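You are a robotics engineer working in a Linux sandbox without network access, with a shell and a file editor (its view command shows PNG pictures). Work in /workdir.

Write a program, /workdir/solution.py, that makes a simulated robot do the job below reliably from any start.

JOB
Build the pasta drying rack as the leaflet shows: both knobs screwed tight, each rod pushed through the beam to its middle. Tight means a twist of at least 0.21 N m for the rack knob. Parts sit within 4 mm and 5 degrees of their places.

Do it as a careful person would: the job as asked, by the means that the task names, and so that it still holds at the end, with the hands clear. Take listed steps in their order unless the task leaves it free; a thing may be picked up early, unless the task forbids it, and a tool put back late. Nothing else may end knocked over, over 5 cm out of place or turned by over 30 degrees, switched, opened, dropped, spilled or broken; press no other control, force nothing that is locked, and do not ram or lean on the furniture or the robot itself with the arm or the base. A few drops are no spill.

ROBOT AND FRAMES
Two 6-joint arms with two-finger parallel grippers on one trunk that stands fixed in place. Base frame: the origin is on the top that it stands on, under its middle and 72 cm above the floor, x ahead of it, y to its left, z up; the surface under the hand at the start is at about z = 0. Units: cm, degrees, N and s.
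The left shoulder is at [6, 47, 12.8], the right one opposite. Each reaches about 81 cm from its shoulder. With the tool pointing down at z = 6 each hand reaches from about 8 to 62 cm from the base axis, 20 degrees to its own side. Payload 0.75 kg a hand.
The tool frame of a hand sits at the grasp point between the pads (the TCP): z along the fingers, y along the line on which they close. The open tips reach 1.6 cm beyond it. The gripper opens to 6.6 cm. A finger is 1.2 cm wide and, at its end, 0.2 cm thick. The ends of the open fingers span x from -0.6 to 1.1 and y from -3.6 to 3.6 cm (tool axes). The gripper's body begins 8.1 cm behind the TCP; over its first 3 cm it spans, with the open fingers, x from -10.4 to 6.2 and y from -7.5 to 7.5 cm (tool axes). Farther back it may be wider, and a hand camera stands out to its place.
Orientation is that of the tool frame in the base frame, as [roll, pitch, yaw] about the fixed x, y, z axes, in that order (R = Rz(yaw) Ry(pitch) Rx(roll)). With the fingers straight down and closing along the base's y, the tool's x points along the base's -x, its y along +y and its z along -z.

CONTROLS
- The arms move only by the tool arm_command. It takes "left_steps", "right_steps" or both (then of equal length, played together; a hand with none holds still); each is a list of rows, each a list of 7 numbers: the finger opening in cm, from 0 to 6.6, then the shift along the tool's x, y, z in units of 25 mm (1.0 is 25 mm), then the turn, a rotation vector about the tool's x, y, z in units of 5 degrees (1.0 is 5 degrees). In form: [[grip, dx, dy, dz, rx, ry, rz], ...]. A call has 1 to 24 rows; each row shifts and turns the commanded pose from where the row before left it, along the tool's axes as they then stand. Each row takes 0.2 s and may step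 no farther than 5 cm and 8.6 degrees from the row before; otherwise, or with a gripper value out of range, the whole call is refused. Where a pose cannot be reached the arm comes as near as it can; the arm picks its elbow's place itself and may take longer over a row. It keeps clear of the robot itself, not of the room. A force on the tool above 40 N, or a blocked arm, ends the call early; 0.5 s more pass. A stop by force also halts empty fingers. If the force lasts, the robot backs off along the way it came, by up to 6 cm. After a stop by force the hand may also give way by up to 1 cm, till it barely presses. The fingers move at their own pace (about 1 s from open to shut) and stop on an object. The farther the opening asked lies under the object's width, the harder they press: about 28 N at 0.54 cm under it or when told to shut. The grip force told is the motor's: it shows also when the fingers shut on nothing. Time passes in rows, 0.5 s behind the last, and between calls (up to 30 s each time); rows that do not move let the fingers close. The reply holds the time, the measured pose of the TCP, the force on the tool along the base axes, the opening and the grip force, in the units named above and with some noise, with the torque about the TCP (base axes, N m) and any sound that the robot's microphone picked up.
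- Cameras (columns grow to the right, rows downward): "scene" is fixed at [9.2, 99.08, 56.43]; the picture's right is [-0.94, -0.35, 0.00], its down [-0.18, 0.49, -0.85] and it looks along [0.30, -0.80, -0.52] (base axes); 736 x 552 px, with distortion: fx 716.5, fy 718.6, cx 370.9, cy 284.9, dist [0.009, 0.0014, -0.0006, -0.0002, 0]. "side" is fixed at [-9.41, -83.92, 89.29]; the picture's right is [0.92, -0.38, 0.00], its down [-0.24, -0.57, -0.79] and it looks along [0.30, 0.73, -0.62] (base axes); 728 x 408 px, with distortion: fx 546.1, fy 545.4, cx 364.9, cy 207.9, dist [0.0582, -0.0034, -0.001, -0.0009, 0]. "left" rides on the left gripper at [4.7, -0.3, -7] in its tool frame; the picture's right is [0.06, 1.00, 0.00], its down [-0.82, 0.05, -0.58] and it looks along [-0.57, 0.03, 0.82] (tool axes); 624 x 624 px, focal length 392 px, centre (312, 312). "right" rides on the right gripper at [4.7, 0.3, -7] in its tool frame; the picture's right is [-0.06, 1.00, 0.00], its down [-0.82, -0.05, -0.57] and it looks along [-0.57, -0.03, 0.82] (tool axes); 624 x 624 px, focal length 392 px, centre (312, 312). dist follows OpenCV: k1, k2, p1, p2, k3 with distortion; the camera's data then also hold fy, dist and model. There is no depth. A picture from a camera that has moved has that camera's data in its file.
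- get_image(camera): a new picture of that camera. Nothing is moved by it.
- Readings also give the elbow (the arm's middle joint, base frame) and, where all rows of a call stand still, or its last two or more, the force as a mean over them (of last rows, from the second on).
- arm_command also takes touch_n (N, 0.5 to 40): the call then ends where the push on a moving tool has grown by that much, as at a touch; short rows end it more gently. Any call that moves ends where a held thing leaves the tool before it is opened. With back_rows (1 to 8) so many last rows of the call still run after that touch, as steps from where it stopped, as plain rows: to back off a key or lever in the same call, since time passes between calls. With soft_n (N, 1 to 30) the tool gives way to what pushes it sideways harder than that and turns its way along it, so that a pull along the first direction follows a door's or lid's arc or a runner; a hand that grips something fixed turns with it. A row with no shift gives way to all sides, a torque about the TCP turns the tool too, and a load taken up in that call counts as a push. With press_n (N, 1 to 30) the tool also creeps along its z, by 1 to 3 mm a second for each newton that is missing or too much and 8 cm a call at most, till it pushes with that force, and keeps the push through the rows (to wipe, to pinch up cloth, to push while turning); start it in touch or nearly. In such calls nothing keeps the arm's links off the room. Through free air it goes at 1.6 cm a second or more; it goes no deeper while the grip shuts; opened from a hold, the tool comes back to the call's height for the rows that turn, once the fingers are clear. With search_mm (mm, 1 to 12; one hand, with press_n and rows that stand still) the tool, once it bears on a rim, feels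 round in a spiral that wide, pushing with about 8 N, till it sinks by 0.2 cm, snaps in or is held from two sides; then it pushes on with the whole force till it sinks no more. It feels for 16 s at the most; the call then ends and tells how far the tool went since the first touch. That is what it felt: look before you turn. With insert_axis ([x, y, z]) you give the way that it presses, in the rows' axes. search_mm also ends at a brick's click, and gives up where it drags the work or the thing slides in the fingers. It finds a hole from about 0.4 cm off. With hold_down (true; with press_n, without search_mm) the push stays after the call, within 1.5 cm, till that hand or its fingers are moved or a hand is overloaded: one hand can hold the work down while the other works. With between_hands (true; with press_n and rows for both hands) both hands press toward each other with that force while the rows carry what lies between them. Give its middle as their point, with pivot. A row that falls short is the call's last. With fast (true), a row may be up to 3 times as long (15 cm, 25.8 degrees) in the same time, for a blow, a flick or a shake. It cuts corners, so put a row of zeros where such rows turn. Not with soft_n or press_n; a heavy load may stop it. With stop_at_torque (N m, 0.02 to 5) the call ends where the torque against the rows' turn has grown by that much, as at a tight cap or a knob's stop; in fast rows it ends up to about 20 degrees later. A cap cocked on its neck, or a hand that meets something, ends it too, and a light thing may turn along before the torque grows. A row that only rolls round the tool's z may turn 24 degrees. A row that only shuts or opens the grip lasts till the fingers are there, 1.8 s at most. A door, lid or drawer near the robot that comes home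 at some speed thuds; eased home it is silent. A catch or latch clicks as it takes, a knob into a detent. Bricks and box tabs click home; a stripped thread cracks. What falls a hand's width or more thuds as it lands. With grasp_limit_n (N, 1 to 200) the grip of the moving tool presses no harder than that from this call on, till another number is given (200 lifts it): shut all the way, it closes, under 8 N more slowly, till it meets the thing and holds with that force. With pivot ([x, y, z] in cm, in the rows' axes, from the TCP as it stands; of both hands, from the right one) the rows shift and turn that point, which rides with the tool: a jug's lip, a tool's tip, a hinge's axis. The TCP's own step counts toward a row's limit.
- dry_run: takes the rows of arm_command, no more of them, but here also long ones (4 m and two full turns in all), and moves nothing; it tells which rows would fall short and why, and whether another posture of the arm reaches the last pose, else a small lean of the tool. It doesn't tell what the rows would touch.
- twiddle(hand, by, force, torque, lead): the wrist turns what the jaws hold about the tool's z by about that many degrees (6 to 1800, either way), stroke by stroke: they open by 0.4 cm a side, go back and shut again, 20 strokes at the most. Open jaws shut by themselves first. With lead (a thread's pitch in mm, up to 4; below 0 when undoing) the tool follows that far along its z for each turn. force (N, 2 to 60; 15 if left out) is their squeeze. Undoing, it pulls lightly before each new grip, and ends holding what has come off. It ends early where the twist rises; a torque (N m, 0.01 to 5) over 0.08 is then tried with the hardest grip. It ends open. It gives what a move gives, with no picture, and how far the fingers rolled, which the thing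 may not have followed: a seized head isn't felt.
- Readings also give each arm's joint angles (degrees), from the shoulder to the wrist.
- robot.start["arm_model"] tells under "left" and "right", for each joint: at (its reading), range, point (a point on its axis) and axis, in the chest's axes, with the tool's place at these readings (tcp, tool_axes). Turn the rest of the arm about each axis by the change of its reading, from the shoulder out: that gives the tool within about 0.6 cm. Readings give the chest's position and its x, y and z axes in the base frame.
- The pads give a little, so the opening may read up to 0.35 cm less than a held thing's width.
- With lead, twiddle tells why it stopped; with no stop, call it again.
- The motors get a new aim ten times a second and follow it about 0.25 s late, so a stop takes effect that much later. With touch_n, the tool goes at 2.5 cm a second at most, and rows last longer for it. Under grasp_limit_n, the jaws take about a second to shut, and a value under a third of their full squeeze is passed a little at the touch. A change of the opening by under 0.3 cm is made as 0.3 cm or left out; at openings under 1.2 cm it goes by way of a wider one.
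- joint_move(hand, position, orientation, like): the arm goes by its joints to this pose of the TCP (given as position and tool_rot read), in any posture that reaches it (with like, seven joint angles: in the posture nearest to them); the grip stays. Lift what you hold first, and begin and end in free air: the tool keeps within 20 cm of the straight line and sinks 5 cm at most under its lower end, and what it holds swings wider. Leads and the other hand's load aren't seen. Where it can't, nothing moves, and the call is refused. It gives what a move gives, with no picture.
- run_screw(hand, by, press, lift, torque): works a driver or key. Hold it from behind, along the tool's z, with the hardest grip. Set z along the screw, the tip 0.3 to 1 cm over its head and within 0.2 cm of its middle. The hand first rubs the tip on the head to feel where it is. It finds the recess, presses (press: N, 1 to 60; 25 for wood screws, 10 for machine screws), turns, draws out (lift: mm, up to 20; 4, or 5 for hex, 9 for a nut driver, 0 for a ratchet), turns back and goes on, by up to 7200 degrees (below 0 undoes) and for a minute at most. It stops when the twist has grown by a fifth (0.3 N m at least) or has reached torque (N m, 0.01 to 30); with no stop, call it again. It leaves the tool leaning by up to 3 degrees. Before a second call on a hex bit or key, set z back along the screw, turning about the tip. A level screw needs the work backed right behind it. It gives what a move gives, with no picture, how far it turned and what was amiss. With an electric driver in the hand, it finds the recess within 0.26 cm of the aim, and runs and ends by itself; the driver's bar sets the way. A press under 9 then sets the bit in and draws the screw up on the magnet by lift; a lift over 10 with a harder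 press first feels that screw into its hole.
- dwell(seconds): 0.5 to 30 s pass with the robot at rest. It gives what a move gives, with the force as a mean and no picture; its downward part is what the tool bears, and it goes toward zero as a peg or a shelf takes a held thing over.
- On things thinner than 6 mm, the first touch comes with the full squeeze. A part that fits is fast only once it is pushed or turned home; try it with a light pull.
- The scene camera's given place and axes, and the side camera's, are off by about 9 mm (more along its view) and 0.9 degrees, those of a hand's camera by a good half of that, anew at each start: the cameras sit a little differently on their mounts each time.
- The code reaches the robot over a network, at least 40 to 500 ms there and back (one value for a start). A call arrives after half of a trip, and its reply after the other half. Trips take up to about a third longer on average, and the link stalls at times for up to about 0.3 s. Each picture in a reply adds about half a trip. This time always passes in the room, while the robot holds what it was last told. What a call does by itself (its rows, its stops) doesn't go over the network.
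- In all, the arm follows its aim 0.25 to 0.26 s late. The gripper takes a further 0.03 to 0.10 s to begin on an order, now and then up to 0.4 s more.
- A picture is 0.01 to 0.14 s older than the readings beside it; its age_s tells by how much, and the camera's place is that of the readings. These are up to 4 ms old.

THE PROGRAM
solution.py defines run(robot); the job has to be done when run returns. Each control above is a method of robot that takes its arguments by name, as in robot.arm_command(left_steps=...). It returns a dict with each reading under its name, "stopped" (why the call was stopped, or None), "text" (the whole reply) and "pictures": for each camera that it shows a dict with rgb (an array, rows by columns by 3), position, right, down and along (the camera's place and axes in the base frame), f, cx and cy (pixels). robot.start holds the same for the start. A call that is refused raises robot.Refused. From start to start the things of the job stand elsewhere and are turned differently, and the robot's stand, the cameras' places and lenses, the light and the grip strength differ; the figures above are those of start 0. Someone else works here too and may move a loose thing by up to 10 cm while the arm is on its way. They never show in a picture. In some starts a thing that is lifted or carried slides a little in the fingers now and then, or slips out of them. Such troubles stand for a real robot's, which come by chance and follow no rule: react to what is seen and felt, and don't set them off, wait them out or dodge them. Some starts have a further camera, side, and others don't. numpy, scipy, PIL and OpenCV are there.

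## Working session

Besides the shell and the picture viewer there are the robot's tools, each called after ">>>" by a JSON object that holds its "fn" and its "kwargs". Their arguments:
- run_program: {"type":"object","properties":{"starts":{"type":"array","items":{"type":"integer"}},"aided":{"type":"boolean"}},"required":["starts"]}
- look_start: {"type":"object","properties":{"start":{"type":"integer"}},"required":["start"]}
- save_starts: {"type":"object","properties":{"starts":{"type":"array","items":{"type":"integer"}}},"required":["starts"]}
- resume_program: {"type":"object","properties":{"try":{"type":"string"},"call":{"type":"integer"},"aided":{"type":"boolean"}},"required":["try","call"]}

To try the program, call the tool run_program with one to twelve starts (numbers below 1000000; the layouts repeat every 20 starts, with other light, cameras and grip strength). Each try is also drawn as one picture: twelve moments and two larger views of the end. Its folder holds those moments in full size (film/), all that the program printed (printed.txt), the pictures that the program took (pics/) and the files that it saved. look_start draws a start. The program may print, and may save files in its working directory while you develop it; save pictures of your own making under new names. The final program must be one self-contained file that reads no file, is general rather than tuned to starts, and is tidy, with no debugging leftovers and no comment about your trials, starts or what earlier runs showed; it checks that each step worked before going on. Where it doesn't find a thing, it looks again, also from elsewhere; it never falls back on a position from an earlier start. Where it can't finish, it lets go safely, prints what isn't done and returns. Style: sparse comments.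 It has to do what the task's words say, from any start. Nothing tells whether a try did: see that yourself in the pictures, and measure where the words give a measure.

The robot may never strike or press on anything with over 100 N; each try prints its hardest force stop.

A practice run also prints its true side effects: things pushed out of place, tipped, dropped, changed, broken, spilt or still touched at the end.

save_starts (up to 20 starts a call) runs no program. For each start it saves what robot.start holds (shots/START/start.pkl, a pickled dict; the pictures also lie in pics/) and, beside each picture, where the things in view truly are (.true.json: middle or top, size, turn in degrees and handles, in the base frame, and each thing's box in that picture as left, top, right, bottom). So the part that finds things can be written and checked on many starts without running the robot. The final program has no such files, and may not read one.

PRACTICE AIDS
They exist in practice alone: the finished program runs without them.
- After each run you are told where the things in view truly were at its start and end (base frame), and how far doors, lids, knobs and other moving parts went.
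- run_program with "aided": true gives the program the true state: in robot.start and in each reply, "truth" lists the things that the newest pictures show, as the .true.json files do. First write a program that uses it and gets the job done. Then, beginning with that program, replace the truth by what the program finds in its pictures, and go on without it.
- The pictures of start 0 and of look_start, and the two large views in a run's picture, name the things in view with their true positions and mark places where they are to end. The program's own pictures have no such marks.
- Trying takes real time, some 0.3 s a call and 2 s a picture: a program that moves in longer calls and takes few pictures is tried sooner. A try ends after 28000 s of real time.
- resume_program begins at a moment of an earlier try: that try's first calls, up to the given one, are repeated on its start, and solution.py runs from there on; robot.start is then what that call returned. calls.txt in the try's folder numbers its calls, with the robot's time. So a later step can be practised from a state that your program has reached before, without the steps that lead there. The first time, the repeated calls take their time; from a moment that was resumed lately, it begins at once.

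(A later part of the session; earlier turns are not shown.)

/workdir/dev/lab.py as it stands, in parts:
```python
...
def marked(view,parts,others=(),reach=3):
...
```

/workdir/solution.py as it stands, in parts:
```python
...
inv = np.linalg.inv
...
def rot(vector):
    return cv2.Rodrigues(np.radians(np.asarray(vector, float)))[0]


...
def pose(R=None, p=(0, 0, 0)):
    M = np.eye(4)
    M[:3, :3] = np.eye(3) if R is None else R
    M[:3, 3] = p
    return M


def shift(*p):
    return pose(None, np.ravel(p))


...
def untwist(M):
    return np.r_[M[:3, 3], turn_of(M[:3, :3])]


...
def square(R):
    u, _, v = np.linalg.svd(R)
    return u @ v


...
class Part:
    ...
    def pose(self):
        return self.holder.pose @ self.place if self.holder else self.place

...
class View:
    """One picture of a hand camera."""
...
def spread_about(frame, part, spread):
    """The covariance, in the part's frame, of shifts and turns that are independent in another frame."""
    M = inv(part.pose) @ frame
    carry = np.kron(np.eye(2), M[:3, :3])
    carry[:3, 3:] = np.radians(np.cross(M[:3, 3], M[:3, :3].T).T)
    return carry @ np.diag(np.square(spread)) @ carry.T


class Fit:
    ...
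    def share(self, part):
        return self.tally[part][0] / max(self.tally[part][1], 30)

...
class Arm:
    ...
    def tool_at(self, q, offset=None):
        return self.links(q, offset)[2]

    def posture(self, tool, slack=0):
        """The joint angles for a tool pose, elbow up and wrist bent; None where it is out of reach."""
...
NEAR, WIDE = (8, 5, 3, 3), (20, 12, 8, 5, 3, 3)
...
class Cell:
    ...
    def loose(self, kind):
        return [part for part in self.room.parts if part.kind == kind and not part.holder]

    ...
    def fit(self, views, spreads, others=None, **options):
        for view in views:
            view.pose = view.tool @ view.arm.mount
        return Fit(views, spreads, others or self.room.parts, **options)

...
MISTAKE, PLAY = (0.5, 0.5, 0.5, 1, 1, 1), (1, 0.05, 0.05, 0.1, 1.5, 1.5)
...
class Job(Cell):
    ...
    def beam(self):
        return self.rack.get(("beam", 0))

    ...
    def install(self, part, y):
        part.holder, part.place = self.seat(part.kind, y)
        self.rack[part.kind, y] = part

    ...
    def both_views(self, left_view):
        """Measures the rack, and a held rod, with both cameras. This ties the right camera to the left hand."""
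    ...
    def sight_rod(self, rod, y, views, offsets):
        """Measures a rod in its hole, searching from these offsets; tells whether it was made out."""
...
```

```bash
cd /workdir; cp old/solution_072.py solution.py; d=$(ls -d runs/*_start137 | tail -1); echo $d; sed -n '/## rod 5/,$p' $d/printed.txt | grep -v "found \|slide\|step " | cut -c1-190 | head -90
```

```text
runs/074_start137
## rod 5
f616   locate rod 0.9 128 [0.09 0.03 0.   0.   0.   0.2 ] 0.07
f617   locate rod 1.0 71 [-0.3  -0.02 -0.02 -0.    0.02 -0.01] 0.07
f617   grasp off [-0.08 -0.01 -0.11 -0.17 -0.14  0.39] t 1401.1
f618   in hand rod 0.96 44 [-0.07 -0.07  0.02  0.    0.16  0.43]
f619   locate rod 0.79 111 [ 0.52  0.14 -0.13 -0.    0.01  0.22] 0.15
f621   locate rod 0.66 74 [-0.    0.05  0.02  0.   -0.04  0.02] 0.18
f623   locate rod 0.73 186 [ 0.04  0.03  0.   -0.   -0.    0.02] 0.08
f625   locate rod 0.66 76 [-0.01  0.03 -0.01 -0.   -0.02 -0.01] 0.18
f625   grasp off [-0.06  0.03  0.   -0.09 -0.12  0.04] t 1426.9
f625   rolls 3 (0, 0)
f626   in hand rod 0.9 77 [ 0.08 -0.03  0.18  0.09  0.94 -0.58]
f627   both 0.95 0.93 0 [ 0.31  0.19 -0.01  0.03  0.49  0.03] [ 0.41 -0.38 -0.06 -0.61 -0.49  0.46]
f628   in hand rod 0.91 72 [ 0.08 -0.03  0.02  0.09  0.12 -0.57]
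f629   both 0.95 0.88 0 [ 0.12  0.15  0.03 -0.02  0.16  0.  ] [ 0.17 -0.32 -0.12 -0.49 -0.15  0.13]
f630   beam 0.91 114 [0.13 0.09 0.02 0.01 0.08 0.05]
f631   beam 0.91 115 [0.1  0.07 0.02 0.02 0.07 0.05]
f632   beam 0.91 109 [0.07 0.07 0.01 0.02 0.   0.06]
f633   beam 0.9 111 [ 0.04  0.06  0.    0.02 -0.06  0.09]
f634   beam 0.9 113 [ 0.05  0.05  0.01  0.03 -0.06  0.12]
f635   hole [-8.11 -0.   -0.09]
f635   rolls 13 (0, 0)
f636   both 0.94 0.86 0 [-0.01  0.19  0.09  0.04  0.1   0.09] [-0.02 -0.38 -0.03 -0.85  0.12 -0.05]
f639   rod 0.8 173 0.05 [-7.61 -0.04 -0.33  0.   -2.1   0.15]
f639   light 0.92 2.0
f640   beam 0.89 114 [0.03 0.14 0.08 0.06 0.11 0.17]
f658   rod 0.62 75 0.08 [-7.16  0.07 -0.19  0.02 -0.87 -0.94]
f659   beam 0.86 117 [0.03 0.14 0.06 0.06 0.09 0.19]
f677   rod 0.6 76 0.07 [-6.05 -0.01 -0.1   0.   -0.32 -0.35]
f678   beam 0.92 117 [0.03 0.13 0.05 0.07 0.11 0.25]
f696   rod 0.56 65 0.1 [-4.25  0.06 -0.1   0.03 -0.61 -1.35]
f697   beam 0.88 125 [0.04 0.13 0.02 0.07 0.14 0.23]
f715   rod 0.53 64 0.09 [-3.55  0.04 -0.1   0.04 -0.44 -1.52]
f716   beam 0.9 128 [0.05 0.12 0.02 0.07 0.18 0.24]
f734   rod 0.48 58 0.11 [-2.36 -0.04 -0.05 -0.    0.89 -0.4 ]
f735   beam 0.91 133 [0.08 0.11 0.   0.08 0.24 0.26]
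f753   rod 0.48 58 0.12 [-1.57 -0.03 -0.08  0.02  0.47 -1.32]
f754   beam 0.9 131 [ 0.12  0.1  -0.    0.09  0.29  0.26]
f772   rod 0.44 54 0.14 [-0.47 -0.06 -0.08 -0.    0.84 -0.54]
f773   both 0.97 0.93 0 [ 0.12 -0.02 -0.08  0.08  0.38  0.18] [ 0.24 -0.22  0.09 -0.22 -0.2   0.24]
f795   inspect rod -3.6 195 0.85 0.05 [-0.2  -0.03 -0.02 -0.    0.02  0.83]
f795   tip error 0.12
rod 5: not right yet
f795   rolls 12 (0, 0)
f796   both 0.94 0.89 0 [ 0.01 -0.1   0.16  0.13 -0.1   0.12] [-0.02 -0.25  0.04 -0.42  0.08  0.13]
f814   rod 0.7 137 0.07 [-0.27  0.06 -0.08 -0.02  0.32  0.84]
f814   light 0.96 3.5
f815   beam 0.95 137 [ 0.04 -0.13  0.15  0.14 -0.07  0.13]
f833   rod 0.51 62 0.14 [-0.07 -0.04 -0.06 -0.    0.36 -0.15]
f834   both 0.99 0.9 0 [ 0.13 -0.02 -0.09  0.08  0.18  0.2 ] [ 0.21 -0.23  0.07 -0.2  -0.22  0.31]
f856   inspect rod -3.6 185 0.81 0.05 [ 0.11 -0.03 -0.01 -0.    0.24  0.32]
f856   tip error 0.18
== checkpoint c12 call 902 t 1547.9
## rod 6
f857   locate rod 0.9 125 [-0.19  0.01  0.   -0.    0.    0.06] 0.1
f858   locate rod 1.0 72 [-0.06 -0.03 -0.   -0.    0.    0.08] 0.07
f858   grasp off [-0.07 -0.11  0.13  0.27 -0.03  0.18] t 1568.5
f859   in hand rod 0.9 39 [ 0.06 -0.07 -0.05  0.    0.29  0.46]
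f860   locate rod 0.89 124 [ 0.43  0.17 -0.04 -0.   -0.3   0.03] 0.14
f861   locate rod 0.84 96 [-0.06  0.05 -0.01  0.    0.03 -0.25] 0.17
f861   grasp off [ 0.07  0.06  0.13 -0.01 -0.04  0.33] t 1591.4
f861   rolls 3 (0, 0)
f862   in hand rod 0.86 73 [ 0.05  0.    0.14  0.01  0.37 -0.08]
f863   both 0.96 0.79 0 [ 0.04  0.18  0.02 -0.01 -0.07  0.17] [ 0.18 -0.5  -0.02 -0.86 -0.15  0.08]
f864   in hand rod 0.86 68 [ 0.14  0.01  0.11  0.01  0.53 -0.08]
f865   both 0.94 0.84 0 [ 0.01  0.26  0.03  0.01 -0.24  0.03] [ 0.05 -0.58  0.01 -0.91 -0.03  0.04]
f866   beam 0.83 101 [-0.06  0.2   0.02  0.04 -0.41  0.1 ]
f867   beam 0.87 97 [-0.11  0.21  0.01  0.03 -0.52  0.09]
f868   beam 0.92 104 [-0.15  0.2   0.01  0.04 -0.59  0.16]
f869   beam 0.86 111 [-0.18  0.2   0.01  0.04 -0.69  0.22]
f870   beam 0.91 115 [-0.21  0.2   0.01  0.04 -0.74  0.26]
f871   hole [-8.09  0.1  -0.23]
f871   rolls 13 (0, 0)
f872   both 0.95 0.86 0 [-0.05  0.15  0.14  0.02 -0.19  0.22] [ 0.16 -0.58  0.01 -1.04 -0.12 -0.19]
f890   rod 0.72 156 0.07 [-8.14  0.14 -0.33  0.01 -2.13 -0.96]
f890   light 0.82 2.6
f891   beam 0.9 115 [ 0.07  0.14  0.13  0.03 -0.05  0.14]
f909   rod 0.64 78 0.07 [-7.11  0.06  0.01  0.01  0.44 -0.73]
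f910   beam 0.9 112 [ 0.08  0.13  0.12  0.03 -0.05  0.14]
f928   rod 0.61 76 0.07 [-5.99 -0.02  0.06 -0.    0.92 -0.03]
f929   beam 0.88 109 [ 0.1   0.13  0.11  0.03 -0.01  0.1 ]
f947   rod 0.58 71 0.08 [-4.74  0.05 -0.02  0.01  0.18 -0.9 ]
f948   beam 0.9 113 [0.11 0.13 0.09 0.03 0.02 0.16]
f966   rod 0.6 73 0.1 [-3.49 -0.02 -0.02 -0.    0.61 -0.28]
f967   beam 0.87 117 [0.11 0.12 0.09 0.04 0.08 0.12]
f985   rod 0.56 69 0.11 [-2.24 -0.07  0.02  0.03  1.56  1.15]
f986   beam 0.88 125 [0.12 0.11 0.08 0.05 0.07 0.12]
f1004   rod 0.54 67 0.13 [-1.19 -0.04 -0.02  0.    1.34  0.25]
f1005   beam 0.89 125 [0.13 0.11 0.07 0.05 0.08 0.12]
f1023   rod 0.56 68 0.14 [-0.19 -0.04 -0.05  0.    1.27  0.28]
```

```bash
cd /workdir; cmp solution.py old/solution_072.py && echo final-in-place; cat > dev/t47.py <<'EOF'
import sys,json; sys.path.insert(0,'/workdir/dev')
from lab import *
import lab
def load(c,path,width):
    a=c.left if 'left' in path else c.right; j=json.load(open(path+'.json'))
    cam=pose(square(np.column_stack([j['right'],j['down'],j['along']])),j['position'])
    keep=a.offset; a.offset=np.zeros(3); q=a.posture(cam@inv(a.given_mount),-30); a.offset=keep
    a.read_joints=q; a.joints=q+a.bias; a.tool=a.tool_at(a.joints); a.width=width
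    return View(a,dict(j,rgb=cv2.imread(path+'.png')[:,:,::-1].copy()))
if __name__=='__main__':
  c,_=pickle.load(open('runs/074_start137/c12.pkl','rb')); P='runs/073_start137/pics/'; y=-7.2
  c.base.pose=shift(.2,-.3,0)@c.base.pose
  rod=c.loose('rod')[0]; c.install(rod,y); rod.place=shift(-3.3,y,0); ims=[]
  for l,r,w in (('1021_left','1024_right',6.6),('1029_left','1030_right',2.8),('1325_left','1326_right',2.8)):
    L=load(c,P+l,w); R=load(c,P+r,6.6); c.right.look=lambda:R
    try: V=c.both_views(L)
    except Trouble as e: print(e); continue
    off=-3.3 if l<'1300' else -0.4
    for yaw,pitch in itertools.product((0,-1.5,-3),(0,-2)):
        rod.place=shift(off,y,0); spread=spread_about(c.beam.pose@shift(y*Y),rod,PLAY); out=[]
        for views in (V,V[:1],V[1:]):
            rod.place=pose(rot(yaw*Z)@rot(pitch*Y),y*Y)@shift(off*X)
            f=c.fit(views,{rod:spread},reaches=NEAR); out+=[round(f.share(rod),2),f.tally[rod],untwist(shift(-y*Y)@rod.place)[[0,4,5]]]
        print(yaw,pitch,*out)
    print(c.sight_rod(rod,y,V,off+np.array([0,-.8,.8])))
    ims.append(np.hstack([marked(v,[rod],c.room.parts) for v in V]))
  cv2.imwrite('pics/b137.png',np.vstack(ims[:2]))
EOF
python dev/t47.py
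```

```text
final-in-place
f0   both 1.0 0.92 0 [ 0.11 -0.1  -0.18  0.04 -0.27  0.11] [ 0.14  0.04  0.23 -0.18 -0.04  0.16]
0 0 0.83 [206. 249.] [-3.12 -1.29  0.38] 0.63 [ 78. 124.] [-3.27 -1.12  0.7 ] 1.0 [126. 126.] [-3.19 -1.53  0.48]
0 -2 0.83 [206. 249.] [-3.12 -1.3   0.37] 0.71 [ 88. 124.] [-3.33 -2.49 -1.35] 1.0 [127. 127.] [-3.21 -2.    0.63]
-1.5 0 0.83 [206. 249.] [-3.2  -1.32  0.4 ] 0.7 [ 87. 124.] [-3.33 -2.51 -1.42] 1.0 [126. 126.] [-3.18 -1.42  0.43]
-1.5 -2 0.84 [208. 249.] [-3.13 -1.32  0.37] 0.69 [ 85. 124.] [-3.36 -2.69 -1.66] 1.0 [126. 126.] [-3.2  -1.87  0.58]
-3 0 0.83 [207. 249.] [-3.19 -1.32  0.39] 0.71 [ 88. 124.] [-3.36 -2.68 -1.69] 1.0 [126. 126.] [-3.17 -1.31  0.38]
-3 -2 0.83 [206. 249.] [-3.19 -1.33  0.39] 0.7 [ 87. 124.] [-3.38 -2.81 -1.89] 1.0 [126. 126.] [-3.2  -1.75  0.53]
f0   rod 0.83 200 0.05 [-3.12  0.   -0.08 -0.   -1.29  0.38]
True
f0   both 0.95 0.78 0 [ 0.   -0.17  0.13  0.03 -0.59  0.06] [-0.07 -0.2   0.12 -0.63 -0.03 -0.07]
0 0 0.57 [125. 220.] [-3.43 -2.4  -1.23] 0.68 [ 84. 123.] [-3.31 -1.02  0.83] 0.4 [39. 97.] [-2.75 -1.08 -0.72]
0 -2 0.56 [123. 219.] [-3.42 -2.48 -1.29] 0.74 [ 91. 123.] [-3.35 -1.65 -0.08] 0.4 [39. 98.] [-3.46 -2.32 -0.89]
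-1.5 0 0.53 [110. 209.] [-3.2  -2.4  -1.29] 0.77 [ 95. 123.] [-3.03 -1.67 -0.18] 0.26 [25. 96.] [-2.87 -0.15 -1.11]
-1.5 -2 0.56 [122. 217.] [-3.42 -2.53 -1.34] 0.73 [ 91. 124.] [-3.16 -2.29 -1.11] 0.37 [36. 98.] [-3.44 -2.45 -1.02]
-3 0 0.31 [ 65. 212.] [-3.05  0.98 -1.29] 0.33 [ 40. 123.] [-3.36  0.05 -2.99] 0.18 [14. 77.] [-3.31 -0.11 -1.59]
-3 -2 0.54 [112. 209.] [-3.35 -3.   -2.07] 0.78 [ 96. 123.] [-3.44 -3.44 -2.82] 0.26 [24. 91.] [-3.45 -2.34 -1.41]
f0   rod 0.57 108 0.04 [-3.42  0.08 -0.16  0.03 -2.51 -1.31]
False
f0   both 0.95 0.81 0 [ 0.06 -0.31  0.19  0.06 -0.48 -0.02] [-0.37 -0.09  0.08 -0.47  0.42 -0.11]
0 0 0.44 [ 90. 206.] [-0.16  2.16  2.41] 0.53 [ 66. 124.] [-0.36  0.31 -0.16] 0.22 [20. 91.] [ 0.6  -0.87  2.1 ]
0 -2 0.26 [ 54. 206.] [-0.49 -1.41 -0.75] 0.54 [ 66. 123.] [-0.44 -0.32 -1.06] 0.18 [15. 85.] [-0.2  -2.21  2.09]
-1.5 0 0.4 [ 85. 210.] [-0.56 -1.17 -2.34] 0.54 [ 67. 123.] [-0.45 -0.36 -1.12] 0.29 [28. 98.] [ 0.08 -0.03 -2.27]
-1.5 -2 0.42 [ 88. 210.] [-0.58 -1.28 -2.43] 0.56 [ 70. 124.] [-0.54 -1.   -2.02] 0.24 [20. 85.] [-0.69 -1.46 -2.34]
-3 0 0.44 [ 92. 210.] [-0.58 -1.28 -2.47] 0.56 [ 70. 124.] [-0.54 -1.01 -2.1 ] 0.23 [19. 83.] [-0.18 -0.27 -2.82]
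-3 -2 0.44 [ 92. 209.] [-0.6  -1.38 -2.6 ] 0.56 [ 69. 124.] [-0.64 -1.69 -3.02] 0.23 [19. 81.] [-0.82 -1.51 -2.85]
f0   rod 0.48 87 0.08 [-0.47 -0.02 -0.    0.07  2.34  2.66]
False
```

```bash
cd /workdir; cmp solution.py old/solution_072.py && echo same; wc solution.py; grep -n "def sight_rod" -A45 src/f_job.py; grep -n "def push_rod" -A110 src/f_job.py
```

```text
same
 1846 11358 91100 solution.py
435:    def sight_rod(self, rod, y, views, offsets):
436-        """Measures a rod in its hole, searching from these offsets; tells whether it was made out."""
437-        rod.place = shift(offsets[0], y, 0)
438-        spread = spread_about(self.beam.pose @ shift(y * Y), rod, PLAY)
439-        for pitches in ((0,), (0, 1.5, -1.5, 3, -3)):
440-            places = [pose(rot(pitch * Y), y * Y) @ shift(offset * X) for pitch in pitches for offset in offsets]
441-            fit = self.best_fit(views, rod, spread, places)
442-            if fit.share(rod) > 0.75:
443-                break
444-        note("  rod", fit.share(rod), len(fit.matched[rod]), fit.doubt(rod)[0], untwist(shift(-y * Y) @ rod.place))
445-        if fit.share(rod) < 0.6:
446-            rod.place = shift(offsets[0], y, 0)
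447-        return fit.share(rod) >= 0.6
448-
449-    def push_rod(self, y):
450-        """Slides a rod till it is at its middle or binds. It is held lightly by its end, so that it lines up with the hole."""
451-        if ("rod", y) not in self.rack:
452-            self.start_rod(y)
453-        arm, rod = self.left, self.rack["rod", y]
454-        hole, off = self.hole(y), rod.place[0, 3]
455-
456-        def holding(tilt, off):
457-            return hole @ pose(rot(tilt[0] * X) @ rot((tilt[1] - 12) * Y) @ DOWN, (off - ROD_END) * X) @ shift(-0.7 * Z)
458-
459-        tilt = self.calmest(rod, lambda tilt: [holding(tilt, x) for x in np.linspace(off, 0, 9)], (0, 8, 16, 24), OPENINGS["rod"])
460-        arm.jaws(OPENINGS["rod"])
461-        self.room.travel(arm, holding(tilt, off) @ shift(-4 * Z))
462-        self.post_observer(y)
463-        if not self.sight_rod(rod, y, self.both_views(arm.look()), off + np.array([0, -0.8, 0.8])):
464-            raise Trouble("the rod is not in its hole")
465-        hole = self.hole(y)
466-        # Near the middle, the offset is best known from the last look from above.
467-        aim = off = off if abs(off) < 2 and abs(rod.place[0, 3] - off) < 0.4 else rod.place[0, 3]
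468-        grasp = shift(apply(rod.pose, -ROD_END * X) - apply(hole, (off - ROD_END) * X)) @ holding(tilt, off)
469-        arm.move(grasp, 0.6)
470-        arm.settle(grasp, within=0.1, tries=2)
471-        arm.jaws(0, LIGHT_GRIP)
472-        arm.move(holding(tilt, aim), 0.2, free=False)
473-        note("  light", arm.width, self.reading["left_grasp_force"])
474-        if abs(arm.width - WIDTHS["rod"]) > 0.35:
475-            raise Trouble("missed the rod")
476-        for _ in range(int(abs(off)) + 1):
477-            step, before = np.clip(-off, -1.2, 1.2), off
478-            if abs(step) < 0.12:
479-                break
480-            aim += step
449:    def push_rod(self, y):
450-        """Slides a rod till it is at its middle or binds. It is held lightly by its end, so that it lines up with the hole."""
451-        if ("rod", y) not in self.rack:
452-            self.start_rod(y)
453-        arm, rod = self.left, self.rack["rod", y]
454-        hole, off = self.hole(y), rod.place[0, 3]
455-
456-        def holding(tilt, off):
457-            return hole @ pose(rot(tilt[0] * X) @ rot((tilt[1] - 12) * Y) @ DOWN, (off - ROD_END) * X) @ shift(-0.7 * Z)
458-
459-        tilt = self.calmest(rod, lambda tilt: [holding(tilt, x) for x in np.linspace(off, 0, 9)], (0, 8, 16, 24), OPENINGS["rod"])
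460-        arm.jaws(OPENINGS["rod"])
461-        self.room.travel(arm, holding(tilt, off) @ shift(-4 * Z))
462-        self.post_observer(y)
463-        if not self.sight_rod(rod, y, self.both_views(arm.look()), off + np.array([0, -0.8, 0.8])):
464-            raise Trouble("the rod is not in its hole")
465-        hole = self.hole(y)
466-        # Near the middle, the offset is best known from the last look from above.
467-        aim = off = off if abs(off) < 2 and abs(rod.place[0, 3] - off) < 0.4 else rod.place[0, 3]
468-        grasp = shift(apply(rod.pose, -ROD_END * X) - apply(hole, (off - ROD_END) * X)) @ holding(tilt, off)
469-        arm.move(grasp, 0.6)
470-        arm.settle(grasp, within=0.1, tries=2)
471-        arm.jaws(0, LIGHT_GRIP)
472-        arm.move(holding(tilt, aim), 0.2, free=False)
473-        note("  light", arm.width, self.reading["left_grasp_force"])
474-        if abs(arm.width - WIDTHS["rod"]) > 0.35:
475-            raise Trouble("missed the rod")
476-        for _ in range(int(abs(off)) + 1):
477-            step, before = np.clip(-off, -1.2, 1.2), off
478-            if abs(step) < 0.12:
479-                break
480-            aim += step
481-            arm.move(holding(tilt, aim), 0.2, free=False, rest=1)
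482-            if self.sight_rod(rod, y, [self.side_view()], off + step * np.array([1, 0.5, 0])):
483-                rod.place[0, 3] += self.tip_error
484-            off = rod.place[0, 3]
485-            note("  slide", aim, off, untwist(inv(holding(tilt, aim)) @ arm.tool)[:3], self.give(y))
486-            if self.give(y) * np.sign(step) > 0.45 or abs(before + step - off) > 0.7:
487-                note("  BINDS")
488-                arm.move(holding(tilt, aim - self.give(y)), 0.2, free=False)
489-                break
490-        arm.jaws(OPENINGS["rod"])
491-        arm.withdraw()
492-
493-    def review_rods(self):
494-        """Looks over all rods once more, and sets right any that has shifted."""
495-        self.park(self.right)
496-        self.left.jaws(6.6)
497-        views = [self.look_at(self.left, apply(self.beam.pose, [(-12, y, 0), (12, y, 0)]), 30, (0, -0.3, -1), 30) for y in (6, -6)]
498-        self.sight_rack(views)
499-        self.align(views, {self.beam: FIXED, **dict.fromkeys(views, np.multiply(MISTAKE, 0.3))})
500-        doubtful = []
501-        for y in HOLE_YS:
502-            rod = self.rack.get(("rod", y))
503-            seen = rod and self.fit(views, {rod: PLAY}).share(rod) > 0.6
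504-            note("  review", y, seen, rod and untwist(rod.place))
505-            if not (seen and abs(rod.place[0, 3]) < 0.25):
506-                doubtful.append(y)
507-        for y in doubtful:
508-            if not (self.rod_is_centred(y) or self.attempt("a shifted rod", self.push_rod, self.rod_is_centred, y)):
509-                raise Trouble("a rod is off its middle")
510-
511-    def steps(self):
512-        """Each step's name, what does it, what checks it, and where on the rack."""
513-        yield "calibration", self.calibrate, None
514-        yield "finding the parts", self.take_stock, None
515-        for side, y in ENDS.items():
516-            yield f"the {side} post", self.set_post, self.post_stands, y
517-        yield "bringing the base within reach", self.draw_near, self.within_reach
518-        yield "the beam", self.set_beam, self.beam_sits, 0
519-        for side, y in ENDS.items():
520-            yield f"the {side} knob", self.screw_knob, self.knob_is_tight, y
521-        for number, y in enumerate(HOLE_YS[::-1], 1):
522-            yield f"rod {number}", self.push_rod, self.rod_is_centred, y
523-        yield "the last look at the rods", self.review_rods, None
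524-
525-    def attempt(self, name, action, check, *where):
526-        """Does a step till its check passes. After a mishap, all loose parts are looked for anew."""
527-        mishap = False
528-        for _ in range(10):
529-            try:
530-                if mishap and check:
531-                    self.back_off()
532-                    self.survey()
533-                    if check(*where):
534-                        return True
535-                    if self.missing():
536-                        self.survey()
537-                action(*where)
538-                if not check or check(*where):
539-                    return True
540-                print(f"{name}: not right yet")
541-                mishap = self.missing() > 0
542-            except (Trouble, self.robot.Refused) as trouble:
543-                print(f"{name}: {trouble}")
544-                mishap = True
545-        return False
546-
547-    def stand_down(self):
548-        """Leaves both hands empty and clear of the work."""
549-        for _ in range(3):
550-            with contextlib.suppress(Trouble, self.robot.Refused):
551-                self.back_off()
552-                for arm in self.arms:
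553-                    self.park(arm)
554-                return
555-
556-
557-def run(robot):
558-    job = Job(robot)
559-    steps = list(job.steps())
```

```bash
cd /workdir; sed -n 340,434p src/f_job.py; cat dev/t47.py; cat dev/ends2.py; cat dev/ed.py; cat dev/m.sh
```

```text
            while len(twists) < 17 and max(twists) < np.clip(twists[-1] + 0.07, 0.2, 0.32) and not arm.roll(3, 3, rest=2):
                twists.append(abs(arm.torque - np.median(idle or [0])))
            note("  stroke", stroke, np.array(idle), np.array(twists))
            self.twists[y], tests = max(self.twists.get(y, 0), *twists), tests + (max(twists) > 0.2)
            if max(twists) > 0.29 or tests == 3:
                break
        arm.jaws(4.5)
        arm.withdraw()

    def post_observer(self, y):
        """Puts the right camera beside the rack, where it sees the whole way of that rod."""
        points = apply(self.beam.pose, [(x, y, 0) for x in (-16, -8, 0, 6, 12)] + [(0, y, -22)])
        distance = max(34, norm(points[2] - self.right.shoulder) - 44)
        self.right.jaws(6.6)
        self.room.travel(self.right, self.room.vantage(self.right, points, distance, self.base.pose[:3, :3] @ (0, 1, -0.8), 30))
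        self.call("dwell", seconds=0.5)

    def both_views(self, left_view):
        """Measures the rack, and a held rod, with both cameras. This ties the right camera to the left hand."""
        base, beam, views = self.base, self.beam, [self.right.look(), left_view]
        base.pose = pose(rot(heading(base.pose[:3, 0]) * Z), (*base.pose[:2, 3], 1.3))
        self.install(beam, 0)
        spreads = {base: NUDGE, beam: spread_about(base.pose, beam, np.add(SWAY, NUDGE)), views[0]: MISTAKE}
        for rod in self.room.load(self.left):
            self.in_hand(rod, left_view)
            spreads[rod] = in_fingers(rod)
        fit = self.align(views, spreads, reaches=WIDE)
        note("  both", fit.share(base), fit.share(beam), 0, untwist(shift(-HEIGHTS["beam"] * Z) @ beam.place), untwist(inv(self.right.tool @ self.right.mount) @ views[0].pose))
        if fit.share(beam) < 0.4:
            raise Trouble("the rack is not where it was")
        self.outlook, self.unpushed = views[0].tool, beam.place
        return views

    def side_view(self):
        """A picture from the right camera, with the beam measured in it."""
        view = self.right.look()
        view.tool = self.outlook
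        self.sight_beam([view], self.unpushed)
        return view

    def hole(self, y):
        return pose(self.base.pose[:3, :3], apply(self.beam.pose, y * Y))

    def give(self, y):
        """How far the beam has been pushed back at that hole."""
        return apply(self.beam.place - self.unpushed, y * Y)[0]

    def calmest(self, rod, way, leans, opening):
        """The hand's roll about the rod, and its extra lean, with which the arm goes along a way best."""
        arm, costs = self.left, {}
        for tilt in itertools.product(range(-40, 51, 10), leans):
            tools = way(tilt)
            if self.room.fits(arm, [tools[0] @ shift(-4 * Z), *tools, tools[-1] @ shift(-4 * Z)], 0.3, opening, [rod]):
                costs[tilt] = np.abs(np.diff([arm.posture(tool) for tool in tools], axis=0)).max() + np.abs(tilt) @ (0.1, 0.3)
        note("  rolls", len(costs), costs and min(costs, key=costs.get))
        if not costs:
            raise Trouble("there is no room to work on the rod")
        return min(costs, key=costs.get)

    def start_rod(self, y):
        """Puts a rod into its hole, as far as it goes without pushing the rack back."""
        arm, rod = self.left, self.fetch("rod")

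        def holding(tilt, *tip):
            return hole @ pose(rot(tilt[0] * X), -1.4 * X) @ shift(tip) @ shift(-ROD_LENGTH / 2 * X) @ inv(rod.place)

        hole = self.hole(y)
        tilt = self.calmest(rod, lambda tilt: [holding(tilt, x, 0, 0) for x in range(-4, 7)], [0], OPENINGS["rod"])
        self.room.travel(arm, holding(tilt, -4, 0, -1))
        self.post_observer(y)
        for _ in range(4):
            for tip in ((-2.5, 0, -1), (-0.8, 0, -0.6)):
                arm.move(holding(tilt, *tip), 0.5, rest=2)
                self.both_views(arm.look())
                hole = self.hole(y)
            arm.move(holding(tilt, -0.5, 0, 0), 0.3)
            arm.settle(holding(tilt, -0.5, 0, 0), apply(rod.place, ROD_LENGTH / 2 * X), 0.06)
            for x in (0.9, 1.8, 3.0, 4.2, 5.4):
                arm.move(holding(tilt, x, 0, 0), 0.15, free=False)
                view = self.side_view()
                depth = apply(inv(self.beam.pose) @ rod.pose, ROD_LENGTH / 2 * X)[0] + 1.4
                note("  step", x, depth, self.give(y))
                if self.give(y) > 0.8:
                    break
            self.fit([view], {rod: in_fingers(rod)}, reaches=WIDE)
            off = -apply(inv(rod.pose) @ self.beam.pose, y * Y)
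            note("  hole", off)
            if depth > 2.5 and norm(off[1:]) < 0.6:
                self.let_go(rod, self.beam)
                self.install(rod, y)
                rod.place = shift(off[0], y, 0)
                return
            arm.move(holding(tilt, -2.5, 0, 0), 0.15, free=False)
        raise Trouble("the rod does not go into its hole")

import sys,json; sys.path.insert(0,'/workdir/dev')
from lab import *
import lab
def load(c,path,width):
    a=c.left if 'left' in path else c.right; j=json.load(open(path+'.json'))
    cam=pose(square(np.column_stack([j['right'],j['down'],j['along']])),j['position'])
    keep=a.offset; a.offset=np.zeros(3); q=a.posture(cam@inv(a.given_mount),-30); a.offset=keep
    a.read_joints=q; a.joints=q+a.bias; a.tool=a.tool_at(a.joints); a.width=width
    return View(a,dict(j,rgb=cv2.imread(path+'.png')[:,:,::-1].copy()))
if __name__=='__main__':
  c,_=pickle.load(open('runs/074_start137/c12.pkl','rb')); P='runs/073_start137/pics/'; y=-7.2
  c.base.pose=shift(.2,-.3,0)@c.base.pose
  rod=c.loose('rod')[0]; c.install(rod,y); rod.place=shift(-3.3,y,0); ims=[]
  for l,r,w in (('1021_left','1024_right',6.6),('1029_left','1030_right',2.8),('1325_left','1326_right',2.8)):
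    L=load(c,P+l,w); R=load(c,P+r,6.6); c.right.look=lambda:R
    try: V=c.both_views(L)
    except Trouble as e: print(e); continue
    off=-3.3 if l<'1300' else -0.4
    for yaw,pitch in itertools.product((0,-1.5,-3),(0,-2)):
        rod.place=shift(off,y,0); spread=spread_about(c.beam.pose@shift(y*Y),rod,PLAY); out=[]
        for views in (V,V[:1],V[1:]):
            rod.place=pose(rot(yaw*Z)@rot(pitch*Y),y*Y)@shift(off*X)
            f=c.fit(views,{rod:spread},reaches=NEAR); out+=[round(f.share(rod),2),f.tally[rod],untwist(shift(-y*Y)@rod.place)[[0,4,5]]]
        print(yaw,pitch,*out)
    print(c.sight_rod(rod,y,V,off+np.array([0,-.8,.8])))
    ims.append(np.hstack([marked(v,[rod],c.room.parts) for v in V]))
  cv2.imwrite('pics/b137.png',np.vstack(ims[:2]))
import numpy as np
D={
125:([(31.0,11.0),(33.0,38.9),(33.0,38.9),(31.0,11.0)],(32.0,25.0),(32.0,24.9),[(32.8,35.8),(32.5,32.2),(32.4,28.6),(32.0,25.0),(31.7,21.4),(31.6,17.8),(31.1,14.2)]),
127:([(32.8,12.7),(30.3,40.5),(30.3,40.5),(32.8,12.7)],(31.5,26.7),(31.6,26.6),[(30.8,37.5),(31.0,33.9),(31.2,30.3),(31.5,26.7),(31.9,23.1),(32.1,19.5),(32.5,15.9)]),
128:([(33.2,42.2),(37.0,14.5),(33.2,42.2),(37.0,14.5)],(35.1,28.4),(35.1,28.3),[(33.7,39.1),(34.2,35.5),(34.6,32.0),(35.3,28.4),(35.6,24.8),(35.9,21.2),(36.7,17.7)]),
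129:([(31.5,10.6),(31.4,38.6),(31.5,10.6),(31.4,38.6)],(31.5,24.6),(31.5,24.6),[(31.6,35.5),(31.3,31.8),(31.6,28.2),(31.5,24.6),(31.5,21.0),(31.6,17.4),(31.4,13.8)]),
130:([(30.1,10.6),(28.8,38.6),(28.8,38.5),(30.1,10.6)],(29.5,24.6),(29.4,24.6),[(29.0,35.4),(29.2,31.8),(29.4,28.3),(29.4,24.6),(29.6,21.0),(29.7,17.4),(30.1,13.8)]),
131:([(31.5,11.3),(30.6,39.3),(31.5,11.3),(30.7,39.3)],(31.0,25.3),(31.1,25.3),[(30.7,36.1),(30.9,32.5),(30.9,28.9),(30.8,25.2),(31.2,21.7),(31.2,18.1),(31.2,14.5)]),
132:([(29.8,10.0),(30.4,37.9),(29.8,10.0),(30.4,37.9)],(30.1,24.0),(30.1,23.9),[(30.4,34.8),(30.3,31.2),(30.2,27.6),(30.3,24.0),(30.2,20.4),(30.0,16.8),(29.8,13.2)]),
133:([(30.3,10.1),(33.9,37.8),(30.3,10.1),(33.9,37.8)],(32.0,24.0),(32.1,23.9),[(33.6,34.6),(32.9,31.1),(32.8,27.5),(32.1,23.9),(31.7,20.4),(31.2,16.8),(30.7,13.2)]),
138:([(35.7,16.8),(34.8,44.8),(34.8,44.8),(35.7,16.8)],(35.3,30.8),(35.3,30.8),[(34.9,41.6),(34.9,38.0),(35.2,34.4),(35.3,30.8),(35.6,27.2),(35.5,23.6),(35.6,20.0)]),
120:([(35.3,14.8),(31.7,42.6),(31.7,42.6),(35.3,14.8)],(33.5,28.7),(33.5,28.7),[(32.3,39.5),(32.5,35.9),(32.9,32.3),(33.5,28.7),(33.9,25.1),(34.5,21.6),(34.7,18.0)]),
121:([(35.6,21.0),(36.7,49.0),(35.6,21.0),(36.7,49.0)],(36.1,35.0),(36.1,35.0),[(36.5,45.8),(36.4,42.2),(36.2,38.6),(36.2,35.0),(35.9,31.4),(35.9,27.8),(35.6,24.2)]),
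122:([(32.8,11.7),(35.2,39.7),(35.2,39.7),(32.8,11.7)],(34.0,25.8),(34.0,25.7),[(34.9,36.5),(34.7,32.9),(34.4,29.3),(33.9,25.8),(33.8,22.2),(33.4,18.6),(33.1,15.0)]),
}
for s,(P,B,A,R) in D.items():
    P=np.array(sorted(P,key=lambda p:p[1])); u=P[2:].mean(0)-P[:2].mean(0); u/=np.linalg.norm(u); n=np.array([u[1],-u[0]])
    m=(P.sum(0)+2*np.array(B))/6; o=(np.array(R)-m)@n
    print(s,o.round(2),'max',abs(o).max().round(2),'beam over base',np.linalg.norm(np.subtract(B,A)).round(2))
def sub(f,a,b):
    f='/workdir/src/'+f if '/' not in f else f
    s=open(f).read(); assert s.count(a)==1,(f,s.count(a),a); open(f,'w').write(s.replace(a,b))
def cut(f,a,b,new):
    f='/workdir/src/'+f; s=open(f).read(); i=s.index(a); j=s.index(b,i) if b else len(s); open(f,'w').write(s[:i]+new+s[j:])
cd /workdir; python dev/mock.py 0 2 4 6 8 10 12 14 16 18 > /tmp/m0b.txt 2>&1 & python dev/mock.py 1 3 5 7 9 11 13 15 17 19 > /tmp/m1b.txt 2>&1; wait; grep -hE "FAIL|Error" /tmp/m[01]b.txt | sed 's/ .*FAIL/ FAIL/' | cut -c1-200; for f in m0b m1b; do awk '{n=gsub(/ H/,""); printf "%s:%d(%s) ",$1,n,$2} END{print ""}' /tmp/$f.txt; done
```

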